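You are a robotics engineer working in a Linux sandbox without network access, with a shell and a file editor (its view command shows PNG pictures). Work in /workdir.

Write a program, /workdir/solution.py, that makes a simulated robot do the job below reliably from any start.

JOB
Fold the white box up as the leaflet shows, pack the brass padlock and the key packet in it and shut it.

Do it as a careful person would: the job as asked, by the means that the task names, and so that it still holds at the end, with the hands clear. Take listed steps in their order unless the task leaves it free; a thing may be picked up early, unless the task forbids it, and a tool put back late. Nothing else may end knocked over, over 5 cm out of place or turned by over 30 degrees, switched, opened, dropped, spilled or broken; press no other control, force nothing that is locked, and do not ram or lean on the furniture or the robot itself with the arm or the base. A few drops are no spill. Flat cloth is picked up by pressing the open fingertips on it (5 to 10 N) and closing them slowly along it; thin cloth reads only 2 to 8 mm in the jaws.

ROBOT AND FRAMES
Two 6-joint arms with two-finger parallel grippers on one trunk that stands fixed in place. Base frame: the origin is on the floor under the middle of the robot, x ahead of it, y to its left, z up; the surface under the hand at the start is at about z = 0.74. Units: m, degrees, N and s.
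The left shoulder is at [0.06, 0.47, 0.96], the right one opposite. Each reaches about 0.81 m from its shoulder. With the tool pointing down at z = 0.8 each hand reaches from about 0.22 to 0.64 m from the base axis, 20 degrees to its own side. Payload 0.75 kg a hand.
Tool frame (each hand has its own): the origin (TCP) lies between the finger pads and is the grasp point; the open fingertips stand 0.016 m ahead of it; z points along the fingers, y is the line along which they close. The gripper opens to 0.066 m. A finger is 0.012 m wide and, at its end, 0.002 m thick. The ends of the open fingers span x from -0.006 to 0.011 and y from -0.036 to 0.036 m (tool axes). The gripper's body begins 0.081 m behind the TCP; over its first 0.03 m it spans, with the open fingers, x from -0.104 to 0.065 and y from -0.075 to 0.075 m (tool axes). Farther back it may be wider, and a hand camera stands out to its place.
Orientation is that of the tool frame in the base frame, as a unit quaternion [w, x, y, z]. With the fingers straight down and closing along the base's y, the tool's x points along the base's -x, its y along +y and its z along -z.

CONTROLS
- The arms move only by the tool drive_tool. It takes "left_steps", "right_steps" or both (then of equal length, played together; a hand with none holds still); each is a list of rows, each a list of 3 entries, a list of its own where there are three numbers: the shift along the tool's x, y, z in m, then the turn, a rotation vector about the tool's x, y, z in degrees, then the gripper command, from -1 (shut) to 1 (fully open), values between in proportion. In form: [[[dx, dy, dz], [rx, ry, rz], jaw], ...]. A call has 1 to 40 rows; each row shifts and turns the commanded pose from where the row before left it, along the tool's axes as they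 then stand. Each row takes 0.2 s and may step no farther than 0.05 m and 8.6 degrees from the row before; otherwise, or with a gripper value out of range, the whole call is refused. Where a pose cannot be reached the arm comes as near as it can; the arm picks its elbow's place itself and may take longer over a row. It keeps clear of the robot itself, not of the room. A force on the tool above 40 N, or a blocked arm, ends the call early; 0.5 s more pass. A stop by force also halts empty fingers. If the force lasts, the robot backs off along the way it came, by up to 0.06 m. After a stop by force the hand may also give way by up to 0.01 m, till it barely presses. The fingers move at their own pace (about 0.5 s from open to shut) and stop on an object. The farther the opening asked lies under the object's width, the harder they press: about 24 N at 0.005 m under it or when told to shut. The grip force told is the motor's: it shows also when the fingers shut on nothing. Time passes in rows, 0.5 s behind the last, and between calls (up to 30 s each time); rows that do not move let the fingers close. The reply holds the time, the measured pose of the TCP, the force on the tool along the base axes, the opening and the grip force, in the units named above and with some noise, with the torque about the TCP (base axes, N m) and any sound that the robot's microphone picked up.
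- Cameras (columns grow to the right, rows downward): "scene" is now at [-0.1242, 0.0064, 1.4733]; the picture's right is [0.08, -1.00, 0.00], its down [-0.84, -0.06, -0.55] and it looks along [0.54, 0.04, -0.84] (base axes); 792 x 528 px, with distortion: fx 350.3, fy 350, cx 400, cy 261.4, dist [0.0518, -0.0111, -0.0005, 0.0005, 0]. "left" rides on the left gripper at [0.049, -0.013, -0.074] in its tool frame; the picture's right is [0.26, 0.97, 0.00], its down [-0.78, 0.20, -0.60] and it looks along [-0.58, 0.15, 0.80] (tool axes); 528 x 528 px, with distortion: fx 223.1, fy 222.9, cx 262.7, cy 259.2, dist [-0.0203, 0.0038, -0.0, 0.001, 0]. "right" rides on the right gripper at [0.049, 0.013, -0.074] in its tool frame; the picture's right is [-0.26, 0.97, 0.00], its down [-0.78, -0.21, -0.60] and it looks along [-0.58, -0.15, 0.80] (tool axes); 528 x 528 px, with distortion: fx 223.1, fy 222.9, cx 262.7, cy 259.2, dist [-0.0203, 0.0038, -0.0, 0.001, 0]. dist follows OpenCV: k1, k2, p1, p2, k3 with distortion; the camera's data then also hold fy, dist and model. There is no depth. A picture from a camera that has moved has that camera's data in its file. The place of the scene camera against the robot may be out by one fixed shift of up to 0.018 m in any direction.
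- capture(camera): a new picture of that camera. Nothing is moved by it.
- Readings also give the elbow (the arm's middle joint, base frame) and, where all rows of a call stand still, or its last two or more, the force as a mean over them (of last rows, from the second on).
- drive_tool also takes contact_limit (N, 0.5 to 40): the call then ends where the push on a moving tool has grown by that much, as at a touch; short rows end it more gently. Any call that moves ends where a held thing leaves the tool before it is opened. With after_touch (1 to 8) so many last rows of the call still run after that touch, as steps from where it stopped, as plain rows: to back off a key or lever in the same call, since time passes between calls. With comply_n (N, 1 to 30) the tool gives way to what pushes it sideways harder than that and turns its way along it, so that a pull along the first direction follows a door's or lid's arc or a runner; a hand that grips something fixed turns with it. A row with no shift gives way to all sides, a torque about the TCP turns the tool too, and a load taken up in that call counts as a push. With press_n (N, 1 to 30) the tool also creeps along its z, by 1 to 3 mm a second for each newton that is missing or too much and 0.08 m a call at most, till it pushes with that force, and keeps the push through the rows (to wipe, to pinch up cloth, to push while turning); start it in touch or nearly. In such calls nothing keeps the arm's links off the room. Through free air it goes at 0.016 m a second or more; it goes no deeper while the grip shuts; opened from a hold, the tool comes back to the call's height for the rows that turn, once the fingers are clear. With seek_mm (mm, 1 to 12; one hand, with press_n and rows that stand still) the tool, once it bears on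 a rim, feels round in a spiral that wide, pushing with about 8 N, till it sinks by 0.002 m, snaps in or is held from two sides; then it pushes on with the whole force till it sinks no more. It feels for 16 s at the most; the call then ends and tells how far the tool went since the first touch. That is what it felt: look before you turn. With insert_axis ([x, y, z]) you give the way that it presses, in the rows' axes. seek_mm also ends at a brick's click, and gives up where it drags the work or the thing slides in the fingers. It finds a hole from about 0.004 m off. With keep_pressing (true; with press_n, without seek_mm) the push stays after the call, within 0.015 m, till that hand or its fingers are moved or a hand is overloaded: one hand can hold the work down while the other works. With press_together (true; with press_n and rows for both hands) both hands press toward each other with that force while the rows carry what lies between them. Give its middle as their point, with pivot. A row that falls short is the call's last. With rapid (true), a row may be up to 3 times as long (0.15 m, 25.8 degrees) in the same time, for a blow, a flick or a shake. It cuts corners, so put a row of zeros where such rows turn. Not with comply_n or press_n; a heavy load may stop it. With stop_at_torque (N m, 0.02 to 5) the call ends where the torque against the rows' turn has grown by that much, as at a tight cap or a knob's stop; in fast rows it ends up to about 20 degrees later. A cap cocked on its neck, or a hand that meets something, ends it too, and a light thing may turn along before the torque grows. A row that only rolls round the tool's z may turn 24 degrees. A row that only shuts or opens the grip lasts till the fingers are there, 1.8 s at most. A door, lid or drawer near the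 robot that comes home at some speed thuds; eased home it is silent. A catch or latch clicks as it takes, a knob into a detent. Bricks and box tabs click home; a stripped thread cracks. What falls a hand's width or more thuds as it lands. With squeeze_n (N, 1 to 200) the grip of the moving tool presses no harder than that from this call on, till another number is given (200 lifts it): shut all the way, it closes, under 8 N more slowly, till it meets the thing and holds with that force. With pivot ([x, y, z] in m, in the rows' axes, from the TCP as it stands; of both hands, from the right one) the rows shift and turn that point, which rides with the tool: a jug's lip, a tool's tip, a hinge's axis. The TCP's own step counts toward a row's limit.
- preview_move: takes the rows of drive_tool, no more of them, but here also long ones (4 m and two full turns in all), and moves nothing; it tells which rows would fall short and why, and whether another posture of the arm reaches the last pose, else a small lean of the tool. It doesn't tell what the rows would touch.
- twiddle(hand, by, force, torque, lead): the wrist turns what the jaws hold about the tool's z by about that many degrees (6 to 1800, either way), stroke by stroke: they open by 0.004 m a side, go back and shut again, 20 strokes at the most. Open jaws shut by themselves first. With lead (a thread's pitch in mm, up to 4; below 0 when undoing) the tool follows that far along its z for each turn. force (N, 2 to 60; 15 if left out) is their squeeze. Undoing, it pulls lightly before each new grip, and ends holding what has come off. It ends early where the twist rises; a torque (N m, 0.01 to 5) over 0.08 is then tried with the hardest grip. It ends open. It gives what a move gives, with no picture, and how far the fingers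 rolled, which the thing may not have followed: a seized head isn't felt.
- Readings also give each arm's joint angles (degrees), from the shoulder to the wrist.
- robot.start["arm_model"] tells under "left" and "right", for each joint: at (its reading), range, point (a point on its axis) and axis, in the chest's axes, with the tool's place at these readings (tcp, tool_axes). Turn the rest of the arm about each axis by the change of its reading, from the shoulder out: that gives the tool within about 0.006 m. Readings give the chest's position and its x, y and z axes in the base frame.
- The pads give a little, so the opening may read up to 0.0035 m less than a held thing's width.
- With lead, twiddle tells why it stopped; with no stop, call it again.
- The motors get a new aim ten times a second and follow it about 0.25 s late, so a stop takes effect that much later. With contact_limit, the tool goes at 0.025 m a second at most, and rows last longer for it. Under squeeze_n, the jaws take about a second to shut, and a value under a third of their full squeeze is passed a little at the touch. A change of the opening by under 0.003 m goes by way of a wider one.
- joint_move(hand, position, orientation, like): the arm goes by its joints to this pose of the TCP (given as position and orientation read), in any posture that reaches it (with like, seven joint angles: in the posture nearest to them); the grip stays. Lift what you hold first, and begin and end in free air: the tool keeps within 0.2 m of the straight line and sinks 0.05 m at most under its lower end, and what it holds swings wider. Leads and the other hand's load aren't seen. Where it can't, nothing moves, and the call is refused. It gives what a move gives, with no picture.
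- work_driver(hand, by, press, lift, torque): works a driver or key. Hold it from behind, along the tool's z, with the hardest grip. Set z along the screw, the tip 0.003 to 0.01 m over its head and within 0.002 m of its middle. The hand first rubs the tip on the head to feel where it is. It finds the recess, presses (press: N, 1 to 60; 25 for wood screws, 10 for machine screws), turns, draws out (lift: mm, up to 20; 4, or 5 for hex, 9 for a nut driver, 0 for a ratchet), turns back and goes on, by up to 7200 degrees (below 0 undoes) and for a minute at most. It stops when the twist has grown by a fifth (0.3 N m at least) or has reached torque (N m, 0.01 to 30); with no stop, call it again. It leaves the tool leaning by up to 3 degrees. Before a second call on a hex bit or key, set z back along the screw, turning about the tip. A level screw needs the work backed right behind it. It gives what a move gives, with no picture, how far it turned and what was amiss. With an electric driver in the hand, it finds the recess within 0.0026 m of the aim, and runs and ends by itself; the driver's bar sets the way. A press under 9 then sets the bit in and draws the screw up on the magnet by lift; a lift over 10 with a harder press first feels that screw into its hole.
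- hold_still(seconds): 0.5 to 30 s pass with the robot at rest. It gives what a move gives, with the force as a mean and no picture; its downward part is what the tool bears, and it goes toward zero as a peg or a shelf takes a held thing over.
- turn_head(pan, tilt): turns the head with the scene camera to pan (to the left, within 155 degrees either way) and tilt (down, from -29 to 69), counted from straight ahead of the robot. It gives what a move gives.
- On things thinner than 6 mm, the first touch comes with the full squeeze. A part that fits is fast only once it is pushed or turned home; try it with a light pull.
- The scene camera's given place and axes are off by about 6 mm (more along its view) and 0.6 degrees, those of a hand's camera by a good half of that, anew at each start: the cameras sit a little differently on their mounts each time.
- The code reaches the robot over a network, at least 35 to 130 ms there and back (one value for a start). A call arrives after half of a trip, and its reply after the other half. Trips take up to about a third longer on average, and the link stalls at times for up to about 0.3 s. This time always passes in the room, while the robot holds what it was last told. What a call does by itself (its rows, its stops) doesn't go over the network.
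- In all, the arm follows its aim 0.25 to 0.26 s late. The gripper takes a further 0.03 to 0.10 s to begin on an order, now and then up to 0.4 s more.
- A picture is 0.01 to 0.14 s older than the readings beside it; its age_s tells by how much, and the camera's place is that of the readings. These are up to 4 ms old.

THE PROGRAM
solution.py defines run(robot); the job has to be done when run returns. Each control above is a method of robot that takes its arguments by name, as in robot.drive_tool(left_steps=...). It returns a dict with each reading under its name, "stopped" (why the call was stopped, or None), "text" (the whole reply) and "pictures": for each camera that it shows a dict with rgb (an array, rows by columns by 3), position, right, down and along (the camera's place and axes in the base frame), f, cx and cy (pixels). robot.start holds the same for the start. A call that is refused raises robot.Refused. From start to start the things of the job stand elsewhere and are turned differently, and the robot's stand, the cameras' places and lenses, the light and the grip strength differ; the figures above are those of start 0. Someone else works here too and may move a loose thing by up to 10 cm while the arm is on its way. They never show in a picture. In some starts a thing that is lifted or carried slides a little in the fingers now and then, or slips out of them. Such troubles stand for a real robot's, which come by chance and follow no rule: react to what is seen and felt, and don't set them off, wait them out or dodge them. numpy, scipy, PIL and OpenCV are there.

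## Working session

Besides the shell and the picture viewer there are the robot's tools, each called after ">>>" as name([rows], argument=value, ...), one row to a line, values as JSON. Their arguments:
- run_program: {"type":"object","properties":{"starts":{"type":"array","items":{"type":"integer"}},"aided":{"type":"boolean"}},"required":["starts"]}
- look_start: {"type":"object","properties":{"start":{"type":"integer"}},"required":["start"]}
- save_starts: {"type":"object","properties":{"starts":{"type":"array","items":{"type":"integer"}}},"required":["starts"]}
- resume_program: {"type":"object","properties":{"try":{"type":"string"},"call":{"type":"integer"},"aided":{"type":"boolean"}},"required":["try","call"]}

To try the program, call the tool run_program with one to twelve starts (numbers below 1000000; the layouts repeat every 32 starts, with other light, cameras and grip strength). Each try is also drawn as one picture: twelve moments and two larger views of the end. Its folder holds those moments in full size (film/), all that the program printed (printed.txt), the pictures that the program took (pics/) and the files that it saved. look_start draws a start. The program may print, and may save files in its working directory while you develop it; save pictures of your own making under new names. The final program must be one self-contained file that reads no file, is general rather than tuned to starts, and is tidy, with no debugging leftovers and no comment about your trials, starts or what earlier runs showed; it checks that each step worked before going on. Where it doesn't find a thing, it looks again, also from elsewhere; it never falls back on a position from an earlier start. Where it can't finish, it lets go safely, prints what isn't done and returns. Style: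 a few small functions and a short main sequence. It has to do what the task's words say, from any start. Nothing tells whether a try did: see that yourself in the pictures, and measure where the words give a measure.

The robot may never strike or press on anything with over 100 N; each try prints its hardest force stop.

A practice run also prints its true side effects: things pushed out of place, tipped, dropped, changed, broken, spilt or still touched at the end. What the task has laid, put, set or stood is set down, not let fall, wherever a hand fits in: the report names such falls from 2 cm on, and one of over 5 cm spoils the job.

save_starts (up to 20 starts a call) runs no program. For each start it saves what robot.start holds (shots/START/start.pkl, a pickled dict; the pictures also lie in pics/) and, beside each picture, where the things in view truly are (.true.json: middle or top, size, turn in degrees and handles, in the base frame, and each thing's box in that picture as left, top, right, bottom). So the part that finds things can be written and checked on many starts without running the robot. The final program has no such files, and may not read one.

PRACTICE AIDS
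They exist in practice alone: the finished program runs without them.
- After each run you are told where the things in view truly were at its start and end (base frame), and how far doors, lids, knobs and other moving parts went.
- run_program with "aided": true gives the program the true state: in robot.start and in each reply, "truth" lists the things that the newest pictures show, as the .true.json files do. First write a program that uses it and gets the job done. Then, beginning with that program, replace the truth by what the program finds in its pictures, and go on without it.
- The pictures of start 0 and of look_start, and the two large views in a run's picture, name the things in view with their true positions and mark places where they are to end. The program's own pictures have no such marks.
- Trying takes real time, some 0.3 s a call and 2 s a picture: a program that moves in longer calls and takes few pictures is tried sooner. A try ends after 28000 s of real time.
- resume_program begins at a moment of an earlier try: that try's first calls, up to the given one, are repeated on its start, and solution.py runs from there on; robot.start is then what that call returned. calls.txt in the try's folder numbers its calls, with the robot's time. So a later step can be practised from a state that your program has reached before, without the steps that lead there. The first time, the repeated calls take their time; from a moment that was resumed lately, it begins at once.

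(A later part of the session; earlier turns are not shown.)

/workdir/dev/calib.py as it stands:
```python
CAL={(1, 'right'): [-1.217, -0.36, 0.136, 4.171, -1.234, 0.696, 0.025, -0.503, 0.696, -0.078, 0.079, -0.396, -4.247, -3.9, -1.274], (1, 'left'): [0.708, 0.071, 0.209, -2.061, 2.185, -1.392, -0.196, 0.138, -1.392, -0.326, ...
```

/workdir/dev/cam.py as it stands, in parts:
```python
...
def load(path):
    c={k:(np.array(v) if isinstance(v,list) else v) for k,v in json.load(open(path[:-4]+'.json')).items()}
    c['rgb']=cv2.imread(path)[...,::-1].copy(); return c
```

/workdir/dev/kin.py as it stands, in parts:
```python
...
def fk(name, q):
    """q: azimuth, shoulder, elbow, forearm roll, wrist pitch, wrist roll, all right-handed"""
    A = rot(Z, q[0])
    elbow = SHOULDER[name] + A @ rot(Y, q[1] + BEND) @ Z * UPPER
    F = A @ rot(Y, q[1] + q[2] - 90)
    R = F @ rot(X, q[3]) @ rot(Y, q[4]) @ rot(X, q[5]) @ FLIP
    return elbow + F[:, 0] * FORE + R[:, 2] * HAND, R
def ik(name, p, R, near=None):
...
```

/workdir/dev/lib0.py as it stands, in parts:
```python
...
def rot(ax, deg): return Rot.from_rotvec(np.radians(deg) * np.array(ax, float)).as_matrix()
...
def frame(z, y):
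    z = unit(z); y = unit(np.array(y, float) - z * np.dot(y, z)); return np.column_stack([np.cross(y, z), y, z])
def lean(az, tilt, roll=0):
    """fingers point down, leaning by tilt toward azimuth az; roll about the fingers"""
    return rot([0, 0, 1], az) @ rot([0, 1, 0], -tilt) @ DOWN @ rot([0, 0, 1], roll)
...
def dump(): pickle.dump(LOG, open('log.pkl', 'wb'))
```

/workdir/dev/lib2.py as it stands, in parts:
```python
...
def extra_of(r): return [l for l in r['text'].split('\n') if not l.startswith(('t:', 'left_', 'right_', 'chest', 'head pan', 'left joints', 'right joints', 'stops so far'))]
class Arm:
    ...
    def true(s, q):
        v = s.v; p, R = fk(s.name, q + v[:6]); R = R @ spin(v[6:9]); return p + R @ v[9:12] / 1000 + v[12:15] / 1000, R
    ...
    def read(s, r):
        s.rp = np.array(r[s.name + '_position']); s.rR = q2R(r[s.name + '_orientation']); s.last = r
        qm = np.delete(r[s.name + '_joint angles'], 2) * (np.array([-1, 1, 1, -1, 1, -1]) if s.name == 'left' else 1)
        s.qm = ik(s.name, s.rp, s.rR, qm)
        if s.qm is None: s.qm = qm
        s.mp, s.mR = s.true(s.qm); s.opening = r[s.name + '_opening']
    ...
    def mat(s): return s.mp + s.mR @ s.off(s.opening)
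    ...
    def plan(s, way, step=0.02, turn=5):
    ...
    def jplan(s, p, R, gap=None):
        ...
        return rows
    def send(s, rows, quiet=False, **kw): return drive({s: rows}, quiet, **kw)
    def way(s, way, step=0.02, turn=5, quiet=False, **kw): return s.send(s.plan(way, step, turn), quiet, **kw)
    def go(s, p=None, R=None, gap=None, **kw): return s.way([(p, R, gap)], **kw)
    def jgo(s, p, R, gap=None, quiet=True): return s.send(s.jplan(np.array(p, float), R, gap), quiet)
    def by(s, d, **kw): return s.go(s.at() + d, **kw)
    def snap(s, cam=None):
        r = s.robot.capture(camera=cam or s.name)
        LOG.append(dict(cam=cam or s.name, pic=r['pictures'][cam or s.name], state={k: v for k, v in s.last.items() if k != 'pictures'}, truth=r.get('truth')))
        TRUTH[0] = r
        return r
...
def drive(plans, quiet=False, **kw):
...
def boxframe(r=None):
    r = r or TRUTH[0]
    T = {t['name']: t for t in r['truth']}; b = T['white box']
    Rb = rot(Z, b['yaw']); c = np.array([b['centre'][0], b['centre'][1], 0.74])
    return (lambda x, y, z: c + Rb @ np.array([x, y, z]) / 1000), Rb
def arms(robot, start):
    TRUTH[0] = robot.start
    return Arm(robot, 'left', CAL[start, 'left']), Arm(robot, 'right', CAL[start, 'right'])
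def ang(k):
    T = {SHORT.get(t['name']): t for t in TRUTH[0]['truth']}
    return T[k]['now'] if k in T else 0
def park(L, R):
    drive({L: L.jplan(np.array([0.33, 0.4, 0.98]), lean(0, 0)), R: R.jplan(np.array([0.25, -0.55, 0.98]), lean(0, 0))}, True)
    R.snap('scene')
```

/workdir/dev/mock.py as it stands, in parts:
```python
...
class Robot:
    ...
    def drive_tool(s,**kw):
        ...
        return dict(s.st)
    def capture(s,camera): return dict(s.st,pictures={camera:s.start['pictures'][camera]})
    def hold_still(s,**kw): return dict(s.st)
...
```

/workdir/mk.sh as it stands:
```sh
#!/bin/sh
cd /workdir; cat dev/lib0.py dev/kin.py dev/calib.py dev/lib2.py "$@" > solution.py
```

```bash
cd /workdir; cat > tmp/stiff.py <<'E'
for f in ('lib0','kin'): exec(open(f'dev/{f}.py').read())
import sys
def jac(name,q):
    p,R=fk(name,q); J=np.zeros((6,6))
    for i in range(6):
        d=np.zeros(6); d[i]=0.01; p2,R2=fk(name,q+d); J[:3,i]=(p2-p)/np.radians(0.01); J[3:,i]=Rot.from_matrix(R2@R.T).as_rotvec()/np.radians(0.01)
    return J
log=[e for e in pickle.load(open(sys.argv[1],'rb')) if 'arm' in e and not e['stop']]
D=[];T=[]
for e in log:
    n=e['arm']; s=e['state']; tau=jac(n,e['qm']).T@np.r_[s[n+'_contact_force'],s[n+'_torque']]
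    D.append(e['q']+e['lead']-e['qm']); T.append(tau)
    if len(sys.argv)>2: print(n[0],D[-1].round(2),np.sign(e['lead']).astype(int),tau.round(2),s[n+'_contact_force'])
D=np.array(D);T=np.array(T)
for i in range(6):
    k=np.polyfit(D[:,i],T[:,i],1); print(i,k.round(3),'Nm/rad',round(k[0]*57.3,1),np.std(T[:,i]-np.polyval(k,D[:,i])).round(3))
E
python3 tmp/stiff.py runs/023*/log.pkl v
```

```text
l [-0.1  -0.71  0.38  0.26 -0.12 -0.23] [ 1 -1  1 -1 -1  1] [ 0.   -0.27 -3.01  0.01 -1.51  0.01] [8.7, -2.2, 3.0]
r [ 0.83 -0.79 -0.08 -1.38  0.47  0.88] [-1 -1  1 -1 -1 -1] [ 0.23 -0.15 -2.72  0.13 -1.32  0.02] [7.7, -1.9, 3.1]
r [-0.23  0.52 -0.9  -1.27  0.08  0.88] [ 1  1 -1  1 -1  1] [-0.19  0.7   3.65  0.04  2.17  0.04] [-9.5, -1.0, 2.9]
r [-0.16  0.34  0.14 -1.26  0.15  0.61] [ 1  1  1  1 -1  1] [-0.48 -2.48 -1.86 -0.2  -0.18 -0.01] [2.5, -1.2, 6.2]
r [-0.83  2.14 -0.79 -0.36 -1.08 -0.73] [-1  1 -1 -1 -1 -1] [ 1.07 -8.24  2.71  0.46  4.85  0.08] [-18.0, 2.1, 33.9]
r [-0.51  0.52  0.91  0.17  0.71 -0.38] [ 1 -1  1  1 -1 -1] [ 0.69 -5.19 -6.67  0.14 -2.25 -0.04] [12.6, 2.6, 7.6]
r [-0.35  0.44  1.26  0.28  1.18 -0.3 ] [ 1 -1  1  1 -1 -1] [-0.05 -4.66 -7.44  0.01 -2.89  0.03] [15.2, 0.9, 4.7]
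r [-0.05 -0.88 -0.73 -0.26  0.74  0.14] [-1 -1 -1 -1  1  1] [ 0.33  2.36  0.99  0.26 -0.66  0.01] [-0.4, 1.0, -7.3]
r [-0.25  0.6  -0.78 -0.03  0.55 -0.42] [-1  1 -1 -1  1  1] [0.08 1.02 3.95 0.26 2.04 0.08] [-11.5, -0.1, 1.7]
r [ 0.25  0.46 -0.68  0.12  0.57  0.12] [ 1  1 -1  1  1  1] [-0.04  0.6   3.15 -0.13  1.78 -0.06] [-9.3, -1.3, 2.2]
r [ 0.2  -1.13 -0.45 -0.23  0.35  0.01] [ 1 -1 -1 -1  1  1] [ 0.05  2.47  1.15  0.14 -0.61  0.02] [-0.5, 0.2, -7.1]
r [ 0.12 -0.99  0.33  0.16  0.14 -0.02] [ 1 -1  1  1 -1  1] [-0.38  0.21 -3.72 -0.34 -2.43 -0.05] [12.5, 0.1, -5.0]
r [-0.13 -0.69 -0.06 -0.1   0.34 -0.32] [-1 -1  1 -1 -1 -1] [ 0.09 -0.06 -3.59  0.14 -2.31  0.08] [11.3, 1.1, -4.2]
r [-0.09  0.82 -0.26  0.19  0.62 -0.18] [-1  1  1 -1 -1 -1] [-0.06 -1.22 -0.58 -0.2   0.38 -0.07] [0.6, -0.4, 3.9]
r [-0.17 -0.63  0.07 -0.2   0.1   0.23] [-1 -1  1  1 -1 -1] [-0.55  0.83 -2.87  0.27 -1.68 -0.05] [10.5, -0.5, -6.0]
r [-0.08  0.89 -0.85 -0.1   0.08  0.36] [-1  1 -1  1 -1 -1] [ 0.87 -0.34  2.64 -0.38  1.69 -0.08] [-8.0, 0.8, 5.6]
r [-0.22  1.84  1.56 -0.57  0.12  0.16] [-1  1  1  1 -1 -1] [ -0.79 -10.05  -8.73   1.67  -0.63  -0.17] [11.8, -1.2, 20.4]
r [-0.39  0.53  1.73  0.21 -0.34 -0.21] [-1 -1  1  1 -1 -1] [ 0.3  -4.49 -6.97  1.45 -1.01 -0.18] [14.4, 2.2, 4.6]
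r [-0.24 -1.    0.16 -0.16  0.97 -0.25] [-1 -1  1 -1  1  1] [-1.1   1.07 -2.09  0.21 -1.96  0.05] [7.5, -1.7, -7.0]
r [ 0.07  0.6  -0.67 -0.12  0.62  0.09] [ 1  1 -1 -1  1  1] [ 0.68  0.19  3.07 -0.42  1.57  0.08] [-9.4, 1.2, 3.2]
r [-0.11 -0.9   0.4   0.63  0.2  -0.48] [ 1 -1  1  1 -1  1] [-1.38  0.84 -3.38  0.24 -2.24 -0.12] [11.9, -2.2, -7.0]
r [-0.32 -1.02 -0.44  0.2   0.65 -0.18] [ 1 -1 -1 -1  1  1] [ 0.21  2.88  1.88 -0.47 -0.31  0.03] [-1.3, 0.7, -7.6]
r [-0.62 -0.68  0.28  0.82  0.39 -1.02] [-1 -1  1  1 -1 -1] [-0.44  1.21 -2.36  0.3  -1.63 -0.05] [9.7, 0.0, -6.6]
r [-0.47  0.76 -0.88 -0.02  1.11 -0.46] [-1  1 -1 -1  1 -1] [ 0.77  0.29  2.8  -0.31  1.35  0.07] [-8.3, 1.7, 2.0]
r [-0.36  0.6   0.02  0.29  0.48 -0.41] [-1  1  1  1 -1 -1] [-0.08 -1.83 -1.72  0.33  0.04 -0.1 ] [2.7, -0.5, 4.4]
l [-0.11 -0.33  0.31 -0.14 -1.06  0.21] [-1  1 -1 -1 -1  1] [-0.45  0.48  3.45  0.05  2.32  0.03] [-10.0, 2.9, 3.2]
l [-0.18  0.11  1.03  0.43 -1.4  -0.23] [-1  1  1 -1 -1  1] [ 0.36 -7.03 -2.71  0.13  0.52  0.08] [-1.7, 1.7, 16.8]
l [-0.25  1.3   0.71 -0.01 -0.02  0.05] [-1  1  1 -1 -1  1] [ 0.4  -8.01 -6.35 -0.09 -1.51  0.07] [8.5, -2.1, 13.7]
l [-0.54  0.13  1.04 -0.01  0.49 -0.59] [-1 -1  1 -1 -1 -1] [ 0.58 -5.02 -7.63 -0.02 -3.56  0.13] [16.3, -4.7, 3.0]
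l [-0.62  0.28  0.79 -0.09  0.6  -0.56] [-1 -1  1 -1 -1 -1] [ 0.82 -3.77 -6.66  0.17 -2.96  0.17] [15.5, -3.8, 1.7]
l [-0.   -0.84 -0.91  0.17  0.51 -0.44] [ 0 -1 -1  1  1 -1] [ 0.12  2.32  0.32 -0.   -0.99 -0.04] [2.2, -0.8, -6.4]
l [ 0.12  1.11 -1.66  0.14  1.02 -0.09] [ 1  1 -1  1  1  1] [-0.63  1.23  4.12 -0.12  2.62 -0.05] [-14.0, 3.7, 1.8]
l [-0.05 -1.06  0.11  0.12 -0.08 -0.12] [ 1 -1  1  1 -1  1] [ 0.33 -0.63 -4.8  -0.32 -3.43 -0.04] [17.2, -5.1, -4.4]
l [-0.07 -1.15 -0.73  0.17  0.31 -0.7 ] [ 1 -1 -1  1  1 -1] [-0.17  2.85  1.01  0.13 -0.76  0.06] [0.6, -0.5, -6.9]
l [-0.31 -0.85 -0.21 -0.33  0.28 -0.47] [-1 -1  1 -1 -1 -1] [ 0.46 -0.19 -4.58  0.09 -3.29  0.06] [16.6, -4.5, -4.5]
l [-0.24  1.   -1.33 -0.25  0.81 -0.38] [-1  1 -1 -1  1 -1] [-0.25  1.35  4.03  0.36  2.34  0.06] [-12.5, 4.5, 0.6]
l [-0.27  0.85 -0.23 -0.11  0.35 -0.06] [-1  1  1 -1 -1  1] [ 0.06 -1.57 -0.95  0.06  0.16  0.02] [1.3, -0.2, 3.5]
0 [-0.479 -0.048] Nm/rad -27.4 0.52
1 [-2.361 -1.001] Nm/rad -135.3 2.525
2 [-4.283 -1.579] Nm/rad -245.4 1.817
3 [-0.054  0.105] Nm/rad -3.1 0.416
4 [-0.792 -0.208] Nm/rad -45.4 1.944
5 [-0.034 -0.001] Nm/rad -2.0 0.076
```

```bash
cd /workdir; cat > dev/e8.py <<'E'
def run(robot):
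    L, R = arms(robot, 23)
    park(L, R)
    B, Rb = boxframe()
    L.jgo(B(-20, -35, 50), lean(-55, 40), 0.0)
    L.tip = np.array([0.0089, 0, 0.0165]) if L.R[2, 0] < 0 else np.array([-0.0012, 0, 0.0161])
    L.go(B(-20, -35, 8), quiet=True); L.go(B(-20, -35, -10), step=0.004)
    for tilt, over, mode in ((8, 15, 0), (8, 25, 0), (8, 5, 1)):
        print('tilt', tilt, over, mode)
        B, Rb = boxframe()
        out = Rb[:, 0]; ax = np.cross(out, Z)
        R.side = 1; R.tip = np.array([0.004, 0, 0.0163])
        T = lambda a: rot(ax, a - tilt) @ frame(-Z, out)
        R.jgo(B(146, 40, 30), T(0), 0.066)
        R.go(B(146, 40, 4), step=0.01, quiet=True)
        R.go(B(146, 40, -1), step=0.004, quiet=True)
        R.go(B(139.5 - over, 40, -1), step=0.003)
        kw = dict(press_n=6, insert_axis=(R.R.T @ -out).tolist()) if mode else {}
        for z in (4, 8, 14, 22):
            R.go(B(139.5 - over, 40, z), step=0.002, **kw)
            if z > 4 and ang('R') < 2: break
        if ang('R') > 10:
            for x, z in ((110, 30), (100, 35), (85, 35), (70, 35), (60, 35), (100, 35)): R.go(B(x, 40, z), step=0.005)
            R.snap()
            break
        R.go(B(146, 40, 40), quiet=True)
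    dump()
E
./mk.sh dev/e8.py; python3 dev/mock.py 23
```

```text
ok rows 147
left [-50. -12.  82. -26.  10. -45.] [-13.  51. 115.  -0.  92.  31.]
right [-20. -26.  57. -13.  44. -41.] [ 59.  40. 127.  -1.  95.  51.]
```

>>> run_program(starts=[23], aided=true)

```text
start 23: the program ran to its end; ended at 43 s after 27 calls; force stops 0; side effects: pk box is still touched; picture: runs/024_start23/film.png
truly, at the start (base frame, m): white box middle [0.424, -0.049, 0.741], turned -173.0 degrees; brass padlock middle [0.382, 0.335, 0.748], turned -17.0 degrees; white box inside top [0.424, -0.051, 0.743], turned -173.0 degrees; key packet middle [0.422, 0.204, 0.748], turned -35.0 degrees; white box right side middle [0.312, -0.062, 0.741], turned to -0.0 degrees (shut 90.0, open 0.0); white box right front ear middle [0.3, 0.034, 0.741], turned to -0.0 degrees (shut 90.0, open 0.0); white box right back ear middle [0.323, -0.159, 0.741], turned to 0.0 degrees (shut 90.0, open 0.0); white box front wall middle [0.413, 0.048, 0.741], turned to -0.0 degrees (shut 90.0, open 0.0); white box back wall middle [0.436, -0.147, 0.741], turned to -0.0 degrees (shut 90.0, open 0.0); white box wall top middle [0.409, 0.078, 0.741], turned to -0.0 degrees (shut 90.0, open 0.0); white box inner wall middle [0.406, 0.107, 0.741], turned to -0.0 degrees (shut 90.0, open 0.0); white box left side middle [0.536, -0.036, 0.741], turned to -0.0 degrees (shut 90.0, open 0.0); white box right lid wing middle [0.345, -0.254, 0.741], turned to 0.0 degrees (shut 90.0, open 0.0); white box left front ear middle [0.525, 0.061, 0.741], turned to -0.0 degrees (shut 90.0, open 0.0); white box lid middle [0.446, -0.239, 0.741], turned to -0.0 degrees (shut 90.0, open 0.0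); white box left back ear middle [0.548, -0.133, 0.741], turned to 0.0 degrees (shut 90.0, open 0.0)
truly, at the end (base frame, m): white box middle [0.445, -0.05, 0.741], turned -172.0 degrees; brass padlock middle [0.382, 0.335, 0.748], turned -17.0 degrees; white box inside top [0.445, -0.052, 0.743], turned -172.0 degrees; key packet middle [0.422, 0.204, 0.748], turned -35.0 degrees; white box front wall middle [0.432, 0.047, 0.742], turned to 0.0 degrees (shut 90.0, open 0.0); white box right side middle [0.333, -0.065, 0.742], turned to 0.3 degrees (shut 90.0, open 0.0); white box right back ear middle [0.346, -0.162, 0.742], turned to 0.1 degrees (shut 90.0, open 0.0); white box wall top middle [0.428, 0.077, 0.742], turned to -0.0 degrees (shut 90.0, open 0.0); white box left side middle [0.557, -0.035, 0.742], turned to 0.1 degrees (shut 90.0, open 0.0); white box left front ear middle [0.544, 0.062, 0.742], turned to 0.0 degrees (shut 90.0, open 0.0); white box inner wall middle [0.424, 0.106, 0.742], turned to -0.0 degrees (shut 90.0, open 0.0); white box back wall middle [0.458, -0.147, 0.741], turned to 0.0 degrees (shut 90.0, open 0.0); white box right front ear middle [0.32, 0.032, 0.742], turned to 0.0 degrees (shut 90.0, open 0.0); white box right lid wing middle [0.37, -0.256, 0.742], turned to 0.0 degrees (shut 90.0, open 0.0); white box left back ear middle [0.57, -0.132, 0.742], turned to 0.1 degrees (shut 90.0, open 0.0); white box lid middle [0.47, -0.24, 0.742], turned to -0.0 degrees (shut 90.0, open 0.0)
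truly, parts that move: white box right side turns from 90 (shut) to 0 (open) degrees: -0 at the start, -0 to 3.6 on the way, 0.3 at the end; white box right front ear turns from 90 (shut) to 0 (open) degrees: -0 at the start, -0 to -0 on the way, 0 at the end; white box right back ear turns from 90 (shut) to 0 (open) degrees: 0 at the start, 0 to 0.1 on the way, 0.1 at the end; white box front wall turns from 90 (shut) to 0 (open) degrees: -0 at the start, -0 to 0.1 on the way, 0 at the end; white box back wall turns from 90 (shut) to 0 (open) degrees: -0 at the start, -0 to -0 on the way, 0 at the end; white box wall top turns from 90 (shut) to 0 (open) degrees: -0 at the start, -0 to -0 on the way, -0 at the end; white box inner wall turns from 90 (shut) to 0 (open) degrees: -0 at the start, -0 to -0 on the way, -0 at the end; white box left side turns from 90 (shut) to 0 (open) degrees: -0 at the start, -0 to 0.1 on the way, 0.1 at the end
l [440 -12 730] err [ 3.5 -7.8 13.2] F[-8  9 16] g0.1 box [0.429, -0.056, 0.741] -174.0 t0 
tilt 8 15 0
r [ 309 -109  739] err [-14.    2.8   0.2] F[-14 -13  10] g66.0 box [0.43, -0.056, 0.741] -174.0 t0 
r [ 309 -109  744] err [-10.2   1.5  -3.8] F[-4  0 -8] g66.0 box [0.433, -0.056, 0.741] -173.0 t0 R=1.4
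r [ 309 -109  748] err [-10.    1.5  -5.6] F[ -4   1 -10] g66.0 box [0.433, -0.056, 0.741] -173.0 t0 R=3.6
r [ 309 -109  754] err [-1.2 -0.2 -2.9] F[ 1  0 -8] g66.0 box [0.434, -0.056, 0.741] -173.0 t0 
tilt 8 25 0
r [ 325 -110  739] err [-19.2   3.3   0.3] F[-18 -16  13] g66.0 box [0.439, -0.053, 0.741] -173.0 t0 
r [ 325 -110  744] err [-16.1   3.   -4.2] F[-8 -3 -6] g66.0 box [0.442, -0.052, 0.741] -172.0 t0 R=0.6
r [ 325 -110  748] err [-16.    3.2  -7.6] F[-5  0 -8] g66.0 box [0.442, -0.052, 0.741] -172.0 t0 R=1.5
tilt 8 5 1
r [ 314 -109  739] err [-6.2  0.9  0.1] F[-10 -11   7] g66.0 box [0.442, -0.052, 0.741] -172.0 t0 
r [ 314 -109  744] err [-4.6  1.3 -2. ] F[-8 -7 -5] g66.0 box [0.442, -0.052, 0.741] -172.0 t0 R=3.1
r [ 314 -109  748] err [1.1 5.2 0. ] F[-3 -2 -3] g66.0 box [0.445, -0.05, 0.741] -172.0 t0
```

```bash
cd /workdir; cat > dev/e7.py <<'E'
def run(robot):
    L, R = arms(robot, 23)
    park(L, R)
    for sq in (8, 12, 5):
        B, Rb = boxframe()
        out = Rb[:, 1]; ax = np.cross(out, Z)
        R.side = 1; R.tip = np.array([0.004, 0, 0.0163])
        R0 = frame(-Z, -out)
        T = lambda a: rot(ax, a) @ R0
        tilt = lambda: np.degrees(np.arcsin(-R.mR[2, 1]))
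        def show(a): print('sq %d cmd %.1f tilt %.1f Az %.1f gap %.1f grip %.1f Fz %d flap %.1f' % (sq, a, tilt(), R.mat()[2] * 1000, R.opening * 1000, R.last['right_finger_force'], R.last['right_contact_force'][2], ang('flap')), 'Ay %.1f' % ((R.mat() - B(0, 0, 0)) @ out * 1000))
        a = 0
        R.jgo(B(0, 241, 40), T(a), 0.066)
        R.go(B(0, 241, 8), step=0.01, quiet=True)
        R.go(B(0, 241, -4.5), step=0.004, quiet=True); show(a)
        for i in range(3):
            if abs(tilt() + 2.3) < 0.25: break
            a -= tilt() + 2.3; R.go(None, T(a), quiet=True); show(a)
        R.gap = 0.0605
        R.send([r[:2] + [0] for r in R.plan([(B(0, 241, -4.5),)] * 6)], squeeze_n=sq, quiet=True); show(a)
        for d in (2, 2, 2, 3, 3, 4, 5, 5, 5):
            a += d
            R.send([r[:2] + [0] for r in R.plan([(None, T(a))], turn=1)], quiet=True); show(a)
            if R.opening < 0.045: break
        R.go(None, None, 0.066, squeeze_n=200, quiet=True)
        R.by([0, 0, 0.05])
        if ang('flap') > 5: break
    dump()
E
./mk.sh dev/e7.py; python3 dev/mock.py 23
```

```text
ok rows 125
left [-45. -12.  86.  -2.  79. -45.] [-13.   2. 115.  -0.  92. -11.]
right [-20. -26.  57.  -4.  46. -25.] [ 51.  38. 127.   1.  95.  51.]
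```

>>> run_program(starts=[23], aided=true)

```text
start 23: the program ran to its end; ended at 38 s after 26 calls; force stops 0; side effects: none; picture: runs/025_start23/film.png
truly, at the start (base frame, m): white box middle [0.424, -0.049, 0.741], turned -173.0 degrees; brass padlock middle [0.382, 0.335, 0.748], turned -17.0 degrees; white box inside top [0.424, -0.051, 0.743], turned -173.0 degrees; key packet middle [0.422, 0.204, 0.748], turned -35.0 degrees; white box right side middle [0.312, -0.062, 0.741], turned to -0.0 degrees (shut 90.0, open 0.0); white box right front ear middle [0.3, 0.034, 0.741], turned to -0.0 degrees (shut 90.0, open 0.0); white box right back ear middle [0.323, -0.159, 0.741], turned to 0.0 degrees (shut 90.0, open 0.0); white box front wall middle [0.413, 0.048, 0.741], turned to -0.0 degrees (shut 90.0, open 0.0); white box back wall middle [0.436, -0.147, 0.741], turned to -0.0 degrees (shut 90.0, open 0.0); white box wall top middle [0.409, 0.078, 0.741], turned to -0.0 degrees (shut 90.0, open 0.0); white box inner wall middle [0.406, 0.107, 0.741], turned to -0.0 degrees (shut 90.0, open 0.0); white box left side middle [0.536, -0.036, 0.741], turned to -0.0 degrees (shut 90.0, open 0.0); white box right lid wing middle [0.345, -0.254, 0.741], turned to 0.0 degrees (shut 90.0, open 0.0); white box left front ear middle [0.525, 0.061, 0.741], turned to -0.0 degrees (shut 90.0, open 0.0); white box lid middle [0.446, -0.239, 0.741], turned to -0.0 degrees (shut 90.0, open 0.0); white box left back ear middle [0.548, -0.133, 0.741], turned to 0.0 degrees (shut 90.0, open 0.0)
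truly, at the end (base frame, m): white box middle [0.436, -0.006, 0.742], turned -173.0 degrees; brass padlock middle [0.382, 0.335, 0.748], turned -17.0 degrees; white box inside top [0.437, -0.008, 0.743], turned -173.0 degrees; key packet middle [0.42, 0.215, 0.748], turned -30.0 degrees; white box lid flap middle [0.47, -0.283, 0.742], turned to 0.7 degrees (shut 90.0, open 0.0); white box lid middle [0.46, -0.196, 0.742], turned to -0.0 degrees (shut 90.0, open 0.0); white box right lid wing middle [0.359, -0.211, 0.742], turned to 0.2 degrees (shut 90.0, open 0.0); white box left lid wing middle [0.561, -0.187, 0.742], turned to 0.4 degrees (shut 90.0, open 0.0); white box back wall middle [0.448, -0.103, 0.742], turned to 0.0 degrees (shut 90.0, open 0.0); white box right back ear middle [0.336, -0.116, 0.742], turned to 0.2 degrees (shut 90.0, open 0.0); white box left back ear middle [0.56, -0.089, 0.742], turned to 0.1 degrees (shut 90.0, open 0.0); white box right side middle [0.324, -0.02, 0.742], turned to 0.0 degrees (shut 90.0, open 0.0); lever key middle [0.365, 0.627, 0.781], turned -90.0 degrees; white box left side middle [0.549, 0.008, 0.742], turned to 0.2 degrees (shut 90.0, open 0.0); leaflet middle [0.711, -0.072, 0.873], turned -95.0 degrees; cover screw middle [0.363, 0.657, 0.765], turned 90.0 degrees
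truly, parts that move: white box right side turns from 90 (shut) to 0 (open) degrees: -0 at the start, -0 to -0 on the way, 0 at the end; white box right front ear turns from 90 (shut) to 0 (open) degrees: -0 at the start, -0 to -0 on the way, -0 at the end; white box right back ear turns from 90 (shut) to 0 (open) degrees: 0 at the start, 0 to 0.2 on the way, 0.2 at the end; white box front wall turns from 90 (shut) to 0 (open) degrees: -0 at the start, -0 to -0 on the way, -0 at the end; white box back wall turns from 90 (shut) to 0 (open) degrees: -0 at the start, -0 to -0 on the way, 0 at the end; white box wall top turns from 90 (shut) to 0 (open) degrees: -0 at the start, -0 to -0 on the way, -0 at the end; white box inner wall turns from 90 (shut) to 0 (open) degrees: -0 at the start, -0 to -0 on the way, -0 at the end; white box left side turns from 90 (shut) to 0 (open) degrees: -0 at the start, -0 to 0.2 on the way, 0.2 at the end
sq 8 cmd 0.0 tilt -0.9 Az 743.9 gap 66.0 grip 0.1 Fz 25 flap -0.2 Ay 235.5
sq 8 cmd -1.4 tilt -2.2 Az 745.6 gap 66.0 grip 0.2 Fz 27 flap -0.3 Ay 235.3
sq 8 cmd -1.4 tilt -2.0 Az 745.0 gap 48.7 grip 2.1 Fz 25 flap -0.2 Ay 251.0
sq 8 cmd 0.6 tilt 0.2 Az 743.1 gap 39.0 grip 3.5 Fz 20 flap -0.0 Ay 257.5
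r [ 453 -288  786] err [-3.5  0.9 -3.2] F[-1  0 -8] g65.6 box [0.428, -0.036, 0.742] -173.0 t0 flap=0.4
sq 12 cmd 0.0 tilt -0.8 Az 744.0 gap 66.0 grip 0.4 Fz 26 flap -0.3 Ay 236.7
sq 12 cmd -1.5 tilt -2.3 Az 745.8 gap 66.0 grip 0.5 Fz 23 flap -0.3 Ay 235.9
sq 12 cmd -1.5 tilt -1.9 Az 744.3 gap 34.6 grip 2.1 Fz 19 flap -0.1 Ay 261.1
sq 12 cmd 0.5 tilt 0.0 Az 743.4 gap 33.4 grip 1.8 Fz 17 flap -0.1 Ay 261.4
r [ 457 -275  786] err [-3.3  0.3 -3.5] F[ 0  0 -6] g65.8 box [0.431, -0.018, 0.742] -173.0 t0 lw=0.4
sq 5 cmd 0.0 tilt -0.9 Az 743.8 gap 65.9 grip 0.7 Fz 24 flap -0.2 Ay 236.3
sq 5 cmd -1.4 tilt -2.1 Az 745.0 gap 65.9 grip 0.5 Fz 20 flap -0.2 Ay 236.3
sq 5 cmd -1.4 tilt -1.8 Az 744.3 gap 49.3 grip 2.5 Fz 19 flap -0.2 Ay 250.7
sq 5 cmd 0.6 tilt 0.3 Az 742.9 gap 43.5 grip 6.5 Fz 17 flap 0.3 Ay 255.2
r [ 460 -257  786] err [-3.7 -0.1 -4.1] F[ 0  1 -7] g65.4 box [0.436, -0.006, 0.742] -173.0 t0 lw=0.4 flap=0.7
```

```bash
cd /workdir; python3 - <<'E'
s=open('/workdir/dev/lib2.py').read()
s=s.replace("    def send(s,","""    def home(s, p, R):
        q = ik(s.name, np.array(p, float), R)
        like = np.insert(q * (np.array([-1, 1, 1, -1, 1, -1]) if s.name == 'left' else 1), 2, 0)
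        r = s.robot.joint_move(hand=s.name, position=list(p), orientation=np.roll(Rot.from_matrix(R).as_quat(), 1).tolist(), like=like.tolist())
        s.read(r); s.cp, s.cR = np.array(p, float), R; s.q = s.qm.copy(); s.lead = q - s.qm; s.p, s.R = s.true(s.q)
        print('home', s.name, s.lead.round(2), *extra_of(r))
    def send(s,""")
s=s.replace("""    drive({L: L.jplan(np.array([0.33, 0.4, 0.98]), lean(0, 0)), R: R.jplan(np.array([0.25, -0.55, 0.98]), lean(0, 0))}, True)
""","""    L.home([0.33, 0.4, 0.98], lean(0, 0)); R.home([0.3, -0.5, 0.98], lean(0, 0))
""")
open('/workdir/dev/lib2.py','w').write(s)
s=open('/workdir/dev/mock.py').read()
s=s.replace("    def capture(","""    def joint_move(s,hand,position,orientation,like=None):
        s.P[hand]=np.array(position),G['q2R'](orientation); s.q[hand]=G['ik'](hand,*s.P[hand])
        return s.drive_tool(**{hand+'_steps':[[[0,0,0],[0,0,0],s.st[hand+'_opening']/0.0331-1]]})
    def capture(""")
open('/workdir/dev/mock.py','w').write(s)
E
sed -i "s/R.go(B(0, 241, 8), step=0.01, quiet=True)/R.go(B(0, 241, 8), step=0.01)/" dev/e7.py; ./mk.sh dev/e7.py; python3 dev/mock.py 23
```

```text
ok rows 84
left [-15. -13. 119.   0.  73. -15.] [-15. -13. 119.   0.  73. -15.]
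right [ -7. -20.  97.  -3.  46.  -7.] [ 21.  38. 126.   1.  74.  10.]
```

>>> run_program(starts=[23], aided=true)

```text
start 23: the program ran to its end; ended at 29 s after 19 calls; force stops 0; side effects: none; picture: runs/026_start23/film.png
truly, at the start (base frame, m): white box middle [0.424, -0.049, 0.741], turned -173.0 degrees; brass padlock middle [0.382, 0.335, 0.748], turned -17.0 degrees; white box inside top [0.424, -0.051, 0.743], turned -173.0 degrees; key packet middle [0.422, 0.204, 0.748], turned -35.0 degrees; white box right side middle [0.312, -0.062, 0.741], turned to -0.0 degrees (shut 90.0, open 0.0); white box right front ear middle [0.3, 0.034, 0.741], turned to -0.0 degrees (shut 90.0, open 0.0); white box right back ear middle [0.323, -0.159, 0.741], turned to 0.0 degrees (shut 90.0, open 0.0); white box front wall middle [0.413, 0.048, 0.741], turned to -0.0 degrees (shut 90.0, open 0.0); white box back wall middle [0.436, -0.147, 0.741], turned to -0.0 degrees (shut 90.0, open 0.0); white box wall top middle [0.409, 0.078, 0.741], turned to -0.0 degrees (shut 90.0, open 0.0); white box inner wall middle [0.406, 0.107, 0.741], turned to -0.0 degrees (shut 90.0, open 0.0); white box left side middle [0.536, -0.036, 0.741], turned to -0.0 degrees (shut 90.0, open 0.0); white box right lid wing middle [0.345, -0.254, 0.741], turned to 0.0 degrees (shut 90.0, open 0.0); white box left front ear middle [0.525, 0.061, 0.741], turned to -0.0 degrees (shut 90.0, open 0.0); white box lid middle [0.446, -0.239, 0.741], turned to -0.0 degrees (shut 90.0, open 0.0); white box left back ear middle [0.548, -0.133, 0.741], turned to 0.0 degrees (shut 90.0, open 0.0)
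truly, at the end (base frame, m): white box middle [0.428, -0.052, 0.742], turned -173.0 degrees; brass padlock middle [0.382, 0.335, 0.748], turned -17.0 degrees; white box inside top [0.428, -0.053, 0.743], turned -173.0 degrees; key packet middle [0.422, 0.204, 0.748], turned -35.0 degrees; white box lid flap middle [0.462, -0.328, 0.748], turned to 16.3 degrees (shut 90.0, open 0.0); white box lid middle [0.451, -0.242, 0.742], turned to 0.0 degrees (shut 90.0, open 0.0); white box right lid wing middle [0.35, -0.257, 0.742], turned to 0.2 degrees (shut 90.0, open 0.0); white box left lid wing middle [0.553, -0.232, 0.742], turned to 0.2 degrees (shut 90.0, open 0.0); white box back wall middle [0.44, -0.149, 0.741], turned to -0.0 degrees (shut 90.0, open 0.0); white box right back ear middle [0.327, -0.162, 0.742], turned to -0.0 degrees (shut 90.0, open 0.0); white box left back ear middle [0.552, -0.135, 0.742], turned to -0.0 degrees (shut 90.0, open 0.0); white box right side middle [0.315, -0.065, 0.742], turned to 0.0 degrees (shut 90.0, open 0.0); white box left side middle [0.54, -0.038, 0.742], turned to 0.0 degrees (shut 90.0, open 0.0); lever key middle [0.365, 0.627, 0.781], turned -90.0 degrees; cover screw middle [0.363, 0.657, 0.765], turned 90.0 degrees; leaflet middle [0.711, -0.072, 0.873], turned -95.0 degrees
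truly, parts that move: white box right side turns from 90 (shut) to 0 (open) degrees: -0 at the start, -0 to -0 on the way, 0 at the end; white box right front ear turns from 90 (shut) to 0 (open) degrees: -0 at the start, -0 to -0 on the way, -0 at the end; white box right back ear turns from 90 (shut) to 0 (open) degrees: 0 at the start, 0 to 0 on the way, -0 at the end; white box front wall turns from 90 (shut) to 0 (open) degrees: -0 at the start, -0 to -0 on the way, -0 at the end; white box back wall turns from 90 (shut) to 0 (open) degrees: -0 at the start, -0 to -0 on the way, -0 at the end; white box wall top turns from 90 (shut) to 0 (open) degrees: -0 at the start, -0 to -0 on the way, -0 at the end; white box inner wall turns from 90 (shut) to 0 (open) degrees: -0 at the start, -0 to -0 on the way, -0 at the end; white box left side turns from 90 (shut) to 0 (open) degrees: -0 at the start, -0 to -0 on the way, 0 at the end
home left [ 0.18 -1.1   0.19 -0.01 -0.4   0.19]
home right [-0.12 -0.86  0.06  0.13 -0.23 -0.27]
r [ 453 -288  748] err [-4.1 -1.8 -4.7] F[-2 -2 13] g66.0 box [0.424, -0.049, 0.741] -173.0 t0 
sq 8 cmd 0.0 tilt 0.2 Az 743.0 gap 65.1 grip 0.0 Fz 32 flap 0.2 Ay 241.7
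sq 8 cmd -2.5 tilt -2.4 Az 743.3 gap 65.8 grip 0.0 Fz 29 flap 0.2 Ay 241.2
sq 8 cmd -2.5 tilt -2.5 Az 743.2 gap 59.9 grip 6.6 Fz 30 flap 0.2 Ay 247.0
sq 8 cmd -0.5 tilt -0.7 Az 743.2 gap 59.3 grip 6.6 Fz 27 flap 2.7 Ay 247.2
sq 8 cmd 1.5 tilt 1.6 Az 742.9 gap 59.2 grip 6.2 Fz 27 flap 5.8 Ay 247.1
sq 8 cmd 3.5 tilt 3.6 Az 743.1 gap 59.5 grip 6.2 Fz 26 flap 8.4 Ay 247.2
sq 8 cmd 6.5 tilt 6.7 Az 742.9 gap 59.1 grip 6.3 Fz 27 flap 12.7 Ay 247.0
sq 8 cmd 9.5 tilt 9.5 Az 743.0 gap 59.2 grip 6.5 Fz 27 flap 16.2 Ay 246.7
sq 8 cmd 13.5 tilt 13.7 Az 743.2 gap 58.3 grip 6.2 Fz 27 flap 22.0 Ay 246.9
sq 8 cmd 18.5 tilt 18.8 Az 743.2 gap 57.8 grip 6.8 Fz 26 flap 28.8 Ay 246.9
sq 8 cmd 23.5 tilt 24.2 Az 743.4 gap 56.6 grip 6.9 Fz 25 flap 35.9 Ay 246.9
sq 8 cmd 28.5 tilt 29.3 Az 743.3 gap 55.6 grip 6.4 Fz 24 flap 42.6 Ay 246.9
r [ 453 -288  786] err [ -5.7  -5.2 -10.4] F[ 0  0 -6] g65.4 box [0.428, -0.052, 0.742] -173.0 t0 flap=16.3
```

```bash
cd /workdir; ls; ls dev tmp; cat mk.sh; ls runs | tail -5
```

```text
dev
mk.sh
pics
runs
shots
solution.py
start0
tmp
dev:
calib.py
cam.py
e1.py
e10.py
e2.py
e3.py
e4.py
e5.py
e6.py
e7.py
e8.py
e9.py
kin.py
lib0.py
lib1.py
lib2.py
mock.py
mont.py
tips.py
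vis0.py

tmp:
a.png
b.png
cal.pkl
cal.py
cal2.py
cal3.py
e.py
fing.py
fit.py
geo.py
log.pkl
ov0.png
ov1.png
stiff.py
t.py
top.py
top2.py
#!/bin/sh
cd /workdir; cat dev/lib0.py dev/kin.py dev/calib.py dev/lib2.py "$@" > solution.py
022_start1
023_start23
024_start23
025_start23
026_start23
```

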